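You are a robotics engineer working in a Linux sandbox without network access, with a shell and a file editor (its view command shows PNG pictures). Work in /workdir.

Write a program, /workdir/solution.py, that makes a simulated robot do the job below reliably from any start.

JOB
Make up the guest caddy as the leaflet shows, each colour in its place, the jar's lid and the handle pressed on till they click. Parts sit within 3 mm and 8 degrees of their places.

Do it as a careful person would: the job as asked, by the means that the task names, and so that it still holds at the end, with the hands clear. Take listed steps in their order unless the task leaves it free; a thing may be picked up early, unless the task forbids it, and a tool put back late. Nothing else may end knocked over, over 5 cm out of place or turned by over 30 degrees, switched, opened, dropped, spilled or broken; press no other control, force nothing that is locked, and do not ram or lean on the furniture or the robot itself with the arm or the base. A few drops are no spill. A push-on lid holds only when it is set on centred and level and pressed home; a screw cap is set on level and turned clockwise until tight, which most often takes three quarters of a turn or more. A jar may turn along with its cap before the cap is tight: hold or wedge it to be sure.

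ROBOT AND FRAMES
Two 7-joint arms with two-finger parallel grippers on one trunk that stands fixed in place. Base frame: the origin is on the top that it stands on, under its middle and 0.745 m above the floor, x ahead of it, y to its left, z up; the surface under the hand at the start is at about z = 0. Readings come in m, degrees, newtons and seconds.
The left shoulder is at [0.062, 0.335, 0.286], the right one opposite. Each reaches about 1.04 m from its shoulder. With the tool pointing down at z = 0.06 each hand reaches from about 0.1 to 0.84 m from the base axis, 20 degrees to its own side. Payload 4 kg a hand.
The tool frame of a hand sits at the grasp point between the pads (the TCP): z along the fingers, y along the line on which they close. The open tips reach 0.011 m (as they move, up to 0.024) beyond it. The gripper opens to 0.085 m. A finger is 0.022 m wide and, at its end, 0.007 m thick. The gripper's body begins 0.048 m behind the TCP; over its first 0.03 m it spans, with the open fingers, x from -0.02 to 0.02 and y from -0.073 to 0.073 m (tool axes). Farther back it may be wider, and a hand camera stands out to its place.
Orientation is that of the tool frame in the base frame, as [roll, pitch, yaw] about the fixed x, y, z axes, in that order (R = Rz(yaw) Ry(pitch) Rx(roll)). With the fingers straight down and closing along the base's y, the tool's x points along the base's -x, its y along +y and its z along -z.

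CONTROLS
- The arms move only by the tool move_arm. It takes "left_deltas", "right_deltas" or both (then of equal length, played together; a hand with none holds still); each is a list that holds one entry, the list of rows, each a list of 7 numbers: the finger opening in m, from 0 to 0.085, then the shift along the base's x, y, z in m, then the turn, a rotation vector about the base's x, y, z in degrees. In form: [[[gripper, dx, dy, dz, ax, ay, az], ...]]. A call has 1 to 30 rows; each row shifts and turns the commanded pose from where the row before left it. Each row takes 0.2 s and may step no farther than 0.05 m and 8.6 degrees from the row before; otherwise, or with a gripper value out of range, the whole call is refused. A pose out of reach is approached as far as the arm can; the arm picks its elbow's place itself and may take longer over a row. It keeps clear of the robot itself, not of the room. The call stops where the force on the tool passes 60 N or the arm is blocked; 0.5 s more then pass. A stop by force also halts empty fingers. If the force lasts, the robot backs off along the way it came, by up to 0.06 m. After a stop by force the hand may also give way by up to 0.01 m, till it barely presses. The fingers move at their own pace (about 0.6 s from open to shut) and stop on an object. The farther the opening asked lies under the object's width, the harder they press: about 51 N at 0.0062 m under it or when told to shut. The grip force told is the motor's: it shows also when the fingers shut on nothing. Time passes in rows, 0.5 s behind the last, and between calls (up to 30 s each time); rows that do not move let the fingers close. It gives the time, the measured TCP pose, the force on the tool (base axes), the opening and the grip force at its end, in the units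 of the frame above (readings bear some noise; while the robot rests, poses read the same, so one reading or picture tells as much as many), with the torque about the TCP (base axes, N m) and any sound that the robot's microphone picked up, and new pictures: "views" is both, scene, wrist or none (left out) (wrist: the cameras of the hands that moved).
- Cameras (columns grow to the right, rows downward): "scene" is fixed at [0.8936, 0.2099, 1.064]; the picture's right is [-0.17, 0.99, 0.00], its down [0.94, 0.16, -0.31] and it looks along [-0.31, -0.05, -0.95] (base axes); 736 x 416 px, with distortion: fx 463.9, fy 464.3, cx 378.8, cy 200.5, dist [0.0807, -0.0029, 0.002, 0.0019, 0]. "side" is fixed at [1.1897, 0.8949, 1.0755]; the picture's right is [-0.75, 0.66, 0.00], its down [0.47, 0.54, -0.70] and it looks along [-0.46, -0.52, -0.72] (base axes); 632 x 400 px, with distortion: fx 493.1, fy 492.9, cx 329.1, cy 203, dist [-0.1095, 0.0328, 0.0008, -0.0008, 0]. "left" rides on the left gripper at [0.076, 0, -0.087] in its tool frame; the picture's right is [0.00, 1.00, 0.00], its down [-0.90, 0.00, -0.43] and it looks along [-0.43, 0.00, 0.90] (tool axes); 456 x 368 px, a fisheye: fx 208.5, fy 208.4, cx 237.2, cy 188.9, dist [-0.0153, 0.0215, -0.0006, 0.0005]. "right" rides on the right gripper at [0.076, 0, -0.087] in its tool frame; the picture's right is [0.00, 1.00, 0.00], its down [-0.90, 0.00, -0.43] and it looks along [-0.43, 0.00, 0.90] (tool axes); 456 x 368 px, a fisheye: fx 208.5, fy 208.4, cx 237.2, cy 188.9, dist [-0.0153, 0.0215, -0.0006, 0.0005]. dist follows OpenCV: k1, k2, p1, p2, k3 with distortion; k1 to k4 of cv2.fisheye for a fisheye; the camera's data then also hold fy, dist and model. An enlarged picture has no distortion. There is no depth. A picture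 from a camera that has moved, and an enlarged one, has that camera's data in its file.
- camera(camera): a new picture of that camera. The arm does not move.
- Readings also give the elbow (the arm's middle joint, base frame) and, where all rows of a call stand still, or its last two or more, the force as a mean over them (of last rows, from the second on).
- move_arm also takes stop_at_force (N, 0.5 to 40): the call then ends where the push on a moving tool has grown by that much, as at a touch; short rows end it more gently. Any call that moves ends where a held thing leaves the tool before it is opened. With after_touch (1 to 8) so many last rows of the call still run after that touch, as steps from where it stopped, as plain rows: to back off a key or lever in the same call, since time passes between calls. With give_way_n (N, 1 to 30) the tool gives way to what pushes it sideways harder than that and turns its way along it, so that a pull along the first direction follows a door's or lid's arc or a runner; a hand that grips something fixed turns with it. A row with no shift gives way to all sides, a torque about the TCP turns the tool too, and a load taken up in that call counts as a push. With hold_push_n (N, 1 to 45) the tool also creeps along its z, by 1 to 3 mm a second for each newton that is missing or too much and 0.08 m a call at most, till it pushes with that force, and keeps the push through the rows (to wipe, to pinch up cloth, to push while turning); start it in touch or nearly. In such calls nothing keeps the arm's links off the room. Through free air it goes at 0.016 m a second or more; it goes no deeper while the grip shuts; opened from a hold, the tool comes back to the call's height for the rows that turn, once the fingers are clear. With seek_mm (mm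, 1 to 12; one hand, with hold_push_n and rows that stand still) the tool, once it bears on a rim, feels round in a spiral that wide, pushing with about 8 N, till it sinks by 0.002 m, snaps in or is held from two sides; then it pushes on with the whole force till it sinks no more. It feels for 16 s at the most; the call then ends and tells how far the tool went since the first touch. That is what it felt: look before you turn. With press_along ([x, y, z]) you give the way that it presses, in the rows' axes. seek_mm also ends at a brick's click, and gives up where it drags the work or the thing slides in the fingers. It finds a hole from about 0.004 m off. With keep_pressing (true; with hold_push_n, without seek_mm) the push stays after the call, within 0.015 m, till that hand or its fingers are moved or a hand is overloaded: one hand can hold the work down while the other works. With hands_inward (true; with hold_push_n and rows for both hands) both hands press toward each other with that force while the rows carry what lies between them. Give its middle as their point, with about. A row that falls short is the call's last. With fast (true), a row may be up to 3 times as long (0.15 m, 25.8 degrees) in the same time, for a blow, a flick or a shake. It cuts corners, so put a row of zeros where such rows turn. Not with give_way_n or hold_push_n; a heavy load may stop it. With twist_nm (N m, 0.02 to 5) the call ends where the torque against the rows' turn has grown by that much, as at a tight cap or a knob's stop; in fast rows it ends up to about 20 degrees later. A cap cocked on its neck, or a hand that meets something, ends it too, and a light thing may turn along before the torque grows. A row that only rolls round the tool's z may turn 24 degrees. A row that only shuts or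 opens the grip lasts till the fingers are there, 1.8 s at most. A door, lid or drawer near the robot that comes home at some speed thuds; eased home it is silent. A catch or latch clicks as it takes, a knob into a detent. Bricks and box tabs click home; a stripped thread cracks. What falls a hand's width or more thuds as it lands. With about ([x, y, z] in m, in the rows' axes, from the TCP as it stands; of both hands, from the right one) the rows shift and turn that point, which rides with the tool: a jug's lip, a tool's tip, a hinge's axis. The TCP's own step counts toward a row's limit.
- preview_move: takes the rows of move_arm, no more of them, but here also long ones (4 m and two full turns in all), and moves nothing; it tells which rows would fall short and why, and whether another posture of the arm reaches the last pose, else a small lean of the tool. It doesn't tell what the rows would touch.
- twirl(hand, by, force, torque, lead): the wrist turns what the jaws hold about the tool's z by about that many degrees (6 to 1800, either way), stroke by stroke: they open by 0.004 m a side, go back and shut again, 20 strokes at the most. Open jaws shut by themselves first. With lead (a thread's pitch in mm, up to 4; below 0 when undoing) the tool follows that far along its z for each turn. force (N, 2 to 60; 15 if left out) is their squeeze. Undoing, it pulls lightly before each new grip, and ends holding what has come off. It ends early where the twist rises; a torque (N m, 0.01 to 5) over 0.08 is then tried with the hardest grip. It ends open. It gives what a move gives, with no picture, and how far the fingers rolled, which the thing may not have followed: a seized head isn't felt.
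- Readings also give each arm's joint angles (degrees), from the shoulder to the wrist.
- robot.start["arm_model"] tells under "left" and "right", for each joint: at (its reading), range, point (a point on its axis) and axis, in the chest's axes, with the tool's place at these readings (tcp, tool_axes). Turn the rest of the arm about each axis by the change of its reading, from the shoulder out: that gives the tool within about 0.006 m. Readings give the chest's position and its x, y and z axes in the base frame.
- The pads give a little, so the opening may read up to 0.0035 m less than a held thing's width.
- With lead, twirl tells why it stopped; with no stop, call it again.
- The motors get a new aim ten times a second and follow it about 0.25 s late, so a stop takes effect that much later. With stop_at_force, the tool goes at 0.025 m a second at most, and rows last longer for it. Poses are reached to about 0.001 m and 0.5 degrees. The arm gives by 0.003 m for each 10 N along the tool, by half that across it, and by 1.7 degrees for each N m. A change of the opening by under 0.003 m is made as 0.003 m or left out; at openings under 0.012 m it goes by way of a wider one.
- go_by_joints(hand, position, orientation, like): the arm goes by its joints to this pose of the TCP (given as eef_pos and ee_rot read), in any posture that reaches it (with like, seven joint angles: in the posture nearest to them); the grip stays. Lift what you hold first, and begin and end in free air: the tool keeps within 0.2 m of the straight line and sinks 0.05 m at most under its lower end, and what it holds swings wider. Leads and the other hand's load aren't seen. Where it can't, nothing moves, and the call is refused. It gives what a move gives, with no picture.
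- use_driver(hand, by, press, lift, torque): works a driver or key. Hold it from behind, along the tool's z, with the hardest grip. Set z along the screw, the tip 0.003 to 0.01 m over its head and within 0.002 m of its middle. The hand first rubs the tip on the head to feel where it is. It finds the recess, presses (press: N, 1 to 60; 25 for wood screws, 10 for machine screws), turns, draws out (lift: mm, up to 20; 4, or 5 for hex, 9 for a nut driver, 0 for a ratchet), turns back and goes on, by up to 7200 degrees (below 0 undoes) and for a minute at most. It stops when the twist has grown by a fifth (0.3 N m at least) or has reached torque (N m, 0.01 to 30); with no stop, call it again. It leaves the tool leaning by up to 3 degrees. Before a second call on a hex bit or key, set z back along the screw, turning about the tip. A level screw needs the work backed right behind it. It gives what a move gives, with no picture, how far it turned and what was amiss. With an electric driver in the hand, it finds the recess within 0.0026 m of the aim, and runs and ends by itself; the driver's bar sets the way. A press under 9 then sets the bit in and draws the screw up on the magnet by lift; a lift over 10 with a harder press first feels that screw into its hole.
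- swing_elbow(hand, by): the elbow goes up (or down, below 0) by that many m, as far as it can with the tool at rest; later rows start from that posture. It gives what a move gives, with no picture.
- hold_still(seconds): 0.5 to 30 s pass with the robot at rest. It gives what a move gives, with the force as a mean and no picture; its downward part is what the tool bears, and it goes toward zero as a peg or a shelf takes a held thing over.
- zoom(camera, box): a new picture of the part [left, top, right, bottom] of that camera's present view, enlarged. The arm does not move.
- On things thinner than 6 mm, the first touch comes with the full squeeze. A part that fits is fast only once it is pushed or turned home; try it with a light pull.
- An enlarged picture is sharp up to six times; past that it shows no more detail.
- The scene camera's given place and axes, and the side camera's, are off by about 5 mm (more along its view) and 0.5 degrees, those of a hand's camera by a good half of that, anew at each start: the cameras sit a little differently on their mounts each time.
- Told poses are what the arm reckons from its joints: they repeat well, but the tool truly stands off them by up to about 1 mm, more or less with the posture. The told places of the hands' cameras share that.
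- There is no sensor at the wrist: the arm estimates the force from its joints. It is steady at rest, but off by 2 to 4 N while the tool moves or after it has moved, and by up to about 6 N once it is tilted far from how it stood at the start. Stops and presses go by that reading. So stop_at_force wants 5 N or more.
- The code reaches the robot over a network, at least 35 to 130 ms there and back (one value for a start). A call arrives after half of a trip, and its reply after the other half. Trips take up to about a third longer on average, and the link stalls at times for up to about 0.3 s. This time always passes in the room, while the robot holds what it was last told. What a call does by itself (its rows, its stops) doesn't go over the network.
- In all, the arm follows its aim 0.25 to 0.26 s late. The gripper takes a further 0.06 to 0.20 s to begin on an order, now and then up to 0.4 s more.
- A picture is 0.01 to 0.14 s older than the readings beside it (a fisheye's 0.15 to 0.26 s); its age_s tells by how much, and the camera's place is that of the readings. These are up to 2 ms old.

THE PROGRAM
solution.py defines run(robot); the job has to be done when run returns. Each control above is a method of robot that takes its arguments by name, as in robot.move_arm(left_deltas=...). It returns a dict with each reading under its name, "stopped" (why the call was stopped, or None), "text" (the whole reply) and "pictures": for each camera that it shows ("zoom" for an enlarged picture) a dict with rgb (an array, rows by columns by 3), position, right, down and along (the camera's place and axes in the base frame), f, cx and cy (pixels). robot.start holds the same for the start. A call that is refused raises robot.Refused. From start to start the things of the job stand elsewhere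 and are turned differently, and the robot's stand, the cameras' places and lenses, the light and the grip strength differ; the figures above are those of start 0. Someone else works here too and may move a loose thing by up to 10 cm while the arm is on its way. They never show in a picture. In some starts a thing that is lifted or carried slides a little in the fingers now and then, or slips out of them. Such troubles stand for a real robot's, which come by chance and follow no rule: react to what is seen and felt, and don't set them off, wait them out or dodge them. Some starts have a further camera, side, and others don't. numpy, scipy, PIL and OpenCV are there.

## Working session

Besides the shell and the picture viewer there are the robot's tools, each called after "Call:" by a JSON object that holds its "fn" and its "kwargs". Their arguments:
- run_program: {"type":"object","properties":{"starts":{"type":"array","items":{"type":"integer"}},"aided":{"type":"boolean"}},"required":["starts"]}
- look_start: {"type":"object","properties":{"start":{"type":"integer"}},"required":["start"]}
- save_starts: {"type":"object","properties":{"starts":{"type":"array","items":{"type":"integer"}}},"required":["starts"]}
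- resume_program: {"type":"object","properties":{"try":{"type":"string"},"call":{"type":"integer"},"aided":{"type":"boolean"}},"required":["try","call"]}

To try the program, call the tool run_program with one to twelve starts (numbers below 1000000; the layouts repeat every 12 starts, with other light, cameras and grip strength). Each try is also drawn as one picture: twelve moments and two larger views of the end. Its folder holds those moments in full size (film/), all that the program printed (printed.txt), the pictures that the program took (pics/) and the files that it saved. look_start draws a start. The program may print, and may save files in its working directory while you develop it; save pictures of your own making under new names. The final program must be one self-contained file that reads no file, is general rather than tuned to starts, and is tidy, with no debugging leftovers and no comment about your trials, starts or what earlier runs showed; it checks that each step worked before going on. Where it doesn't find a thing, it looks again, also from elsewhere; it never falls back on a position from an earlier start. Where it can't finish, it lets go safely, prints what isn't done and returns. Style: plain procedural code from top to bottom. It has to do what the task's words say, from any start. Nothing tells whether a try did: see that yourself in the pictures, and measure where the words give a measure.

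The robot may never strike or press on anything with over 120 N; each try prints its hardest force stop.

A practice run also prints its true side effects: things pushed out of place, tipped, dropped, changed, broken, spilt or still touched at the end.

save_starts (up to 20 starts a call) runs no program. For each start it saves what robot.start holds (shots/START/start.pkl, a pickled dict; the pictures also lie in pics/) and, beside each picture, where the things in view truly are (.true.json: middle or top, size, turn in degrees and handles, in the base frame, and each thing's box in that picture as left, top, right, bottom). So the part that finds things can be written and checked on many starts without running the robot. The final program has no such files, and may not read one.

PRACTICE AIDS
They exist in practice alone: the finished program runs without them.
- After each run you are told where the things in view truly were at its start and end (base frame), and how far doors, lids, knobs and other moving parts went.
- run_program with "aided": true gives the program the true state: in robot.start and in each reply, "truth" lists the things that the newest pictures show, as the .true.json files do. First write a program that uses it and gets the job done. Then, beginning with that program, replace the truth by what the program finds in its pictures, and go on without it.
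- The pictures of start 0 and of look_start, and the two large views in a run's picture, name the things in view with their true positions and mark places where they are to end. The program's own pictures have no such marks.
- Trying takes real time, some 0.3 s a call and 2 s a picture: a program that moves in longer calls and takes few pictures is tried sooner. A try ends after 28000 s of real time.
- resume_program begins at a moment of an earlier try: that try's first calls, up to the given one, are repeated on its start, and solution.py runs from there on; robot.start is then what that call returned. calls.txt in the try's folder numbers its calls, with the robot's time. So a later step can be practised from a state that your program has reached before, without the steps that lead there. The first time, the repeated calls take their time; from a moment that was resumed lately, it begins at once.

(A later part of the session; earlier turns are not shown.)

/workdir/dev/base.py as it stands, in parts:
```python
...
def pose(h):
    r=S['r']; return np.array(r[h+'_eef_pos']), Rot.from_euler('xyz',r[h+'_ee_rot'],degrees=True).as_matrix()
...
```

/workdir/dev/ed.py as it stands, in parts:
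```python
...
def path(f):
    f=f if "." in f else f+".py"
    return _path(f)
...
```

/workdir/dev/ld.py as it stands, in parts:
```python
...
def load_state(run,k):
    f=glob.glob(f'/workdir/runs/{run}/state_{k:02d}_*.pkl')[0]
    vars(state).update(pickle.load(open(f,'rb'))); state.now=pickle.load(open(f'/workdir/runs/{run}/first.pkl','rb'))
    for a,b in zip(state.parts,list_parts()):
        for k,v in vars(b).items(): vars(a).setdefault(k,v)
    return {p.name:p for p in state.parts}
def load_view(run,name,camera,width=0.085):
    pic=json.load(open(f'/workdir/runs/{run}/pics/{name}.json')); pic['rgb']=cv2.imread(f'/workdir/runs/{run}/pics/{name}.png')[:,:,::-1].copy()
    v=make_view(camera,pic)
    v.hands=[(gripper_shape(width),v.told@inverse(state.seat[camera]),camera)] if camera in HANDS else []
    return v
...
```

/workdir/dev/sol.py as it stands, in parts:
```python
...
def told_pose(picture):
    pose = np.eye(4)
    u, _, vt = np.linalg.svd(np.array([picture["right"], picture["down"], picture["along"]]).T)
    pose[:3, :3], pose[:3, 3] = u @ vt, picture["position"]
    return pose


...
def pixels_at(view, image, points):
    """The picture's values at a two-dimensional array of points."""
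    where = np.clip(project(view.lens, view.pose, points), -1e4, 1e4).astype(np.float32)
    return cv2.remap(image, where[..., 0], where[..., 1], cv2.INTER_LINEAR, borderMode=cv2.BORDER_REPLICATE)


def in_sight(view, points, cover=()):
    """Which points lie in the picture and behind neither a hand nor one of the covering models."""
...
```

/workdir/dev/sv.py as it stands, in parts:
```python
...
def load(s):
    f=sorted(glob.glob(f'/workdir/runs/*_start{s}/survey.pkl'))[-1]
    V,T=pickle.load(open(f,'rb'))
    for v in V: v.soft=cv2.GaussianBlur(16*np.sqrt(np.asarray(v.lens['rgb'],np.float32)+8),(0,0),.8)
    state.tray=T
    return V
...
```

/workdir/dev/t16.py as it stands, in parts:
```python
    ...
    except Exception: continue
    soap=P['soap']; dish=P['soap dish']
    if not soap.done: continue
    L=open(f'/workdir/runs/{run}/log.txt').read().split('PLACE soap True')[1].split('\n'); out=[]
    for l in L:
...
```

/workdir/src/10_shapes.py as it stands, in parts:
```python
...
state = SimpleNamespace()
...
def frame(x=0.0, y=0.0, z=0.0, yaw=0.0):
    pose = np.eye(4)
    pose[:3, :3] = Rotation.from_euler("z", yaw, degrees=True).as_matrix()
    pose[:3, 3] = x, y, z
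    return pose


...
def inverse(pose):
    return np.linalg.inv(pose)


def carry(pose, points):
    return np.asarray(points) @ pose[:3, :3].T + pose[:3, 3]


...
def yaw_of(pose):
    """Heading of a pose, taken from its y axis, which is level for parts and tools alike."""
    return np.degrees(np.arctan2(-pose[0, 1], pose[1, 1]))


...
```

```bash
cd /workdir/dev && cat > t17.py <<'E'
from ld import *
import re,os
rows=[]
for run in sys.argv[1:]:
    P=load_state(run,16); soap=P['soap']; dish=P['soap dish']
    print(run,[l[:60] for l in open(f'/workdir/runs/{run}/log.txt').read().split('PLACE soap True')[1].split('\n')[:24] if ' fit ' not in l])
    fs=sorted(glob.glob(f'/workdir/runs/{run}/pics/*.json'),key=lambda f:int(os.path.basename(f).split('_')[0]))
    n0=int(glob.glob(f'/workdir/runs/{run}/state_15_*')[0].split('call')[1][:-4]); ims=[]
    for f in fs:
        n=int(os.path.basename(f).split('_')[0]); pic=json.load(open(f))
        if n<n0-30: continue
        cam='scene' if pic['position'][2]>1 else 'left'
        v=load_view(run,os.path.basename(f)[:-5],cam); v.hands=[]
        y,x=np.meshgrid(np.linspace(-.045,.045,150),np.linspace(-.036,.036,120))
        G=carry(dish.pose if abs(yaw_of(inverse(state.tray)@dish.pose))<90 else dish.pose@frame(yaw=180),np.stack([x,y,0*x+.044],-1))
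        if in_sight(v,G.reshape(-1,3)).mean()<.9: continue
        im=pixels_at(v,v.lens['rgb'],G).copy(); cv2.putText(im,f'{n}{cam[0]}',(2,12),0,.45,(255,0,0),1); ims.append(im)
    print(n0,len(ims)); ims=(ims+[ims[0]*0]*20)[:20]; rows+= [np.hstack(ims[:10]),np.hstack(ims[10:])]
cv2.imwrite('a.png',np.vstack(rows)[:,:,::-1])
E
python3 t17.py 029_start1011 029_start1012 029_start1013
```

```text
029_start1011 [' [-1.06  1.65  0.37] in tray [ 34.18 -77.91  43.65]', "[826] STEP jar's lid t 1397.6 real 1782", "[826] plan jar's lid place left 0.055 0.068 15.0584", '[842] grip 54.7 42.2', "[855] put jar's lid short 0.9097 slide 0.0 off [ 0.99  0.06 ", "[856]   ! move_arm ['heard: snap']", "[867]   ! move_arm ['stopped in row 5 (left hand): touch']", '[867] press [-0.8 -0.4  0. ] [ 0.28  0.19  0.5  -0.24  0.14 ', '[868] press [-0.9 -0.6  1.5] [ 0.28  0.09  0.5  -0.29 -0.08 ', '[869] press [-0.9 -0.2  4.5] [ 0.18 -0.01  0.4  -0.36 -0.2  ', '[870] press [-0.5 -0.1  7.3] [-0.02 -0.11  0.4  -0.31 -0.39 ', '[871] press [ 0.4 -1.1 11.2] [-0.32  0.29  0.4  -0.48 -0.54 ', '[871] felt proud 1.4942', "[874] PLACE jar's lid True [ 0.45 -0.04  1.37] in tray [33.9", '[874] STEP orange carton t 1461.2 real 1870', '[874] plan orange carton place left 0.055 0.068 15.719']
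826 58
029_start1012 [' [-0.16  0.37  0.14] in tray [ 34.42 -78.46  44.84]', "[921] STEP jar's lid t 1501.5 real 1813", "[921] plan jar's lid place left 0.055 0.068 15.338", '[936] grip 54.7 20.5', "[939] DROP jar's lid", "[939] LOST jar's lid [120.01 317.91  39.03   0.03  -0.24   0", "[943]     search jar's lid 1.2683 0.9405 [119.98 318.19  -0.", "[943] find_again jar's lid 0.9655 [119.98 318.19  -0.29   0.", "[943] plan jar's lid place left 0.055 0.068 15.3295", '[953] grip 54.7 20.2', "[966] put jar's lid short 1.0507 slide 0.0 off [ 0.92 -0.33 ", "[974]   ! move_arm ['stopped in row 5 (left hand): touch']", '[974] press [-0.7  0.8  1.9] [ 0.01 -0.18  0.89  0.17  0.1  ', '[975] press [0.  0.  4.3] [-0.09  0.02  0.79  0.19 -0.12  0.', '[976] press [-0.7  0.   7.3] [ 0.01  0.12  0.69  0.1  -0.17 ', '[977] press [-0.7  0.4 10.2] [-0.09  0.12  0.59  0.06 -0.31 ', "[978]   ! move_arm ['heard: snap']"]
921 52
029_start1013 [' [-1.09  1.02  0.55] in tray [ 33.3  -78.25  43.88]', "[613] STEP jar's lid t 998.5 real 1273", "[613] plan jar's lid rest left 0.055 0.068 14.5659", '[631] grip 54.9 27.9', "[638]   ! move_arm ['stopped in row 8 (left hand): touch']", "[638] put jar's lid short 0.0573 slide 0.0 off [-0.04 -0.76 ", "[642] plan jar's lid place left 0.055 0.068 15.8267", '[653] grip 54.9 28.3', "[662] put jar's lid short 1.0462 slide 0.0 off [ 0.46 -0.55 ", "[663]   ! move_arm ['heard: snap']", "[671]   ! move_arm ['stopped in row 5 (left hand): touch']", '[671] press [-2.1  0.5  0.6] [-0.48  0.18  0.34 -0.1   0.17 ', '[672] press [-2.4  0.9  3. ] [-0.28 -0.02  0.24 -0.14  0.04 ', '[673] press [-2.5  0.6  5.8] [-0.28  0.08  0.24 -0.22 -0.01 ', '[674] press [-1.8  0.3  8.2] [-0.28  0.18  0.24 -0.26 -0.15 ']
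613 36
```

View /workdir/dev/a.png

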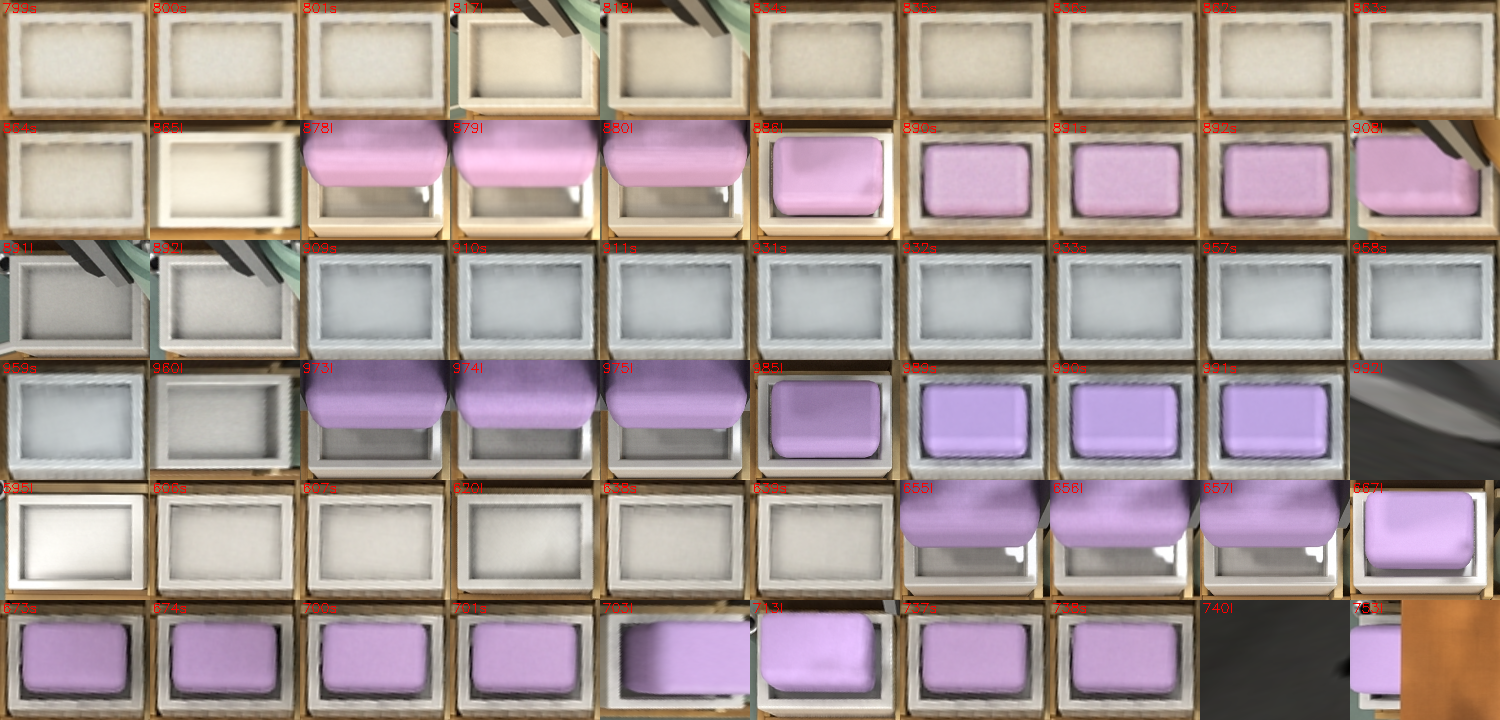

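```bash
cd /workdir; wc -l src/*; ls dev | tr '\n' ' '; ls runs | tail -20 | tr '\n' ' '
```

```text
  294 src/10_shapes.py
  188 src/20_vision.py
  389 src/25_find.py
  330 src/30_motion.py
  323 src/40_plan.py
  155 src/45_look.py
  356 src/50_job.py
 2035 total
C.pkl __pycache__ a.png a0.png a1.png a11.png a2.png a3.png a4.png a5.png a6.png a7.png a8.png a9.png b.png ba.pkl ba.py base.py build.py c.png col.pkl colconf.py colrows.pkl colstat.py d.png dbg.py e.png e1.py ed.py f.png final.py fits.py geo.py ld.py m1.py m2.py m3.py m4.py mk.sh mont.py names.py o1.txt o2.txt p1.txt p2.txt parts0.pkl parts1.pkl parts11.pkl parts2.pkl parts3.pkl parts4.pkl parts5.pkl parts6.pkl parts7.pkl parts8.pkl parts9.pkl poses0.pkl poses1.pkl poses11.pkl poses2.pkl poses3.pkl poses4.pkl poses5.pkl poses6.pkl poses7.pkl poses8.pkl poses9.pkl res.sh rf.py slips.py sm.py sol.py src_bak1 src_bak2 src_bak3 src_bak4 src_bak5 st.py sv.py t1.py t10.py t11.py t12.py t13.py t14.py t15.py t16.py t17.py t2.py t3.py t4.py t5.py t6.py t7.py t8.py t9.py t_col.py t_dish.py t_fit.py t_jar.py t_leaf.py t_plan.py t_spot.py t_survey.py t_tray.py tri.py truth.py w_drop.py w_fine.py w_log.py w_stress.py w_survey.py x1.pkl 028_start32 028_start33 028_start34 029_start1008 029_start1009 029_start1010 029_start1011 029_start1012 029_start1013 029_start1014 029_start1015 029_start1016 029_start1017 030_start1014 031_start0 031_start1014 031_start13 031_start17 031_start5 031_start9 
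```

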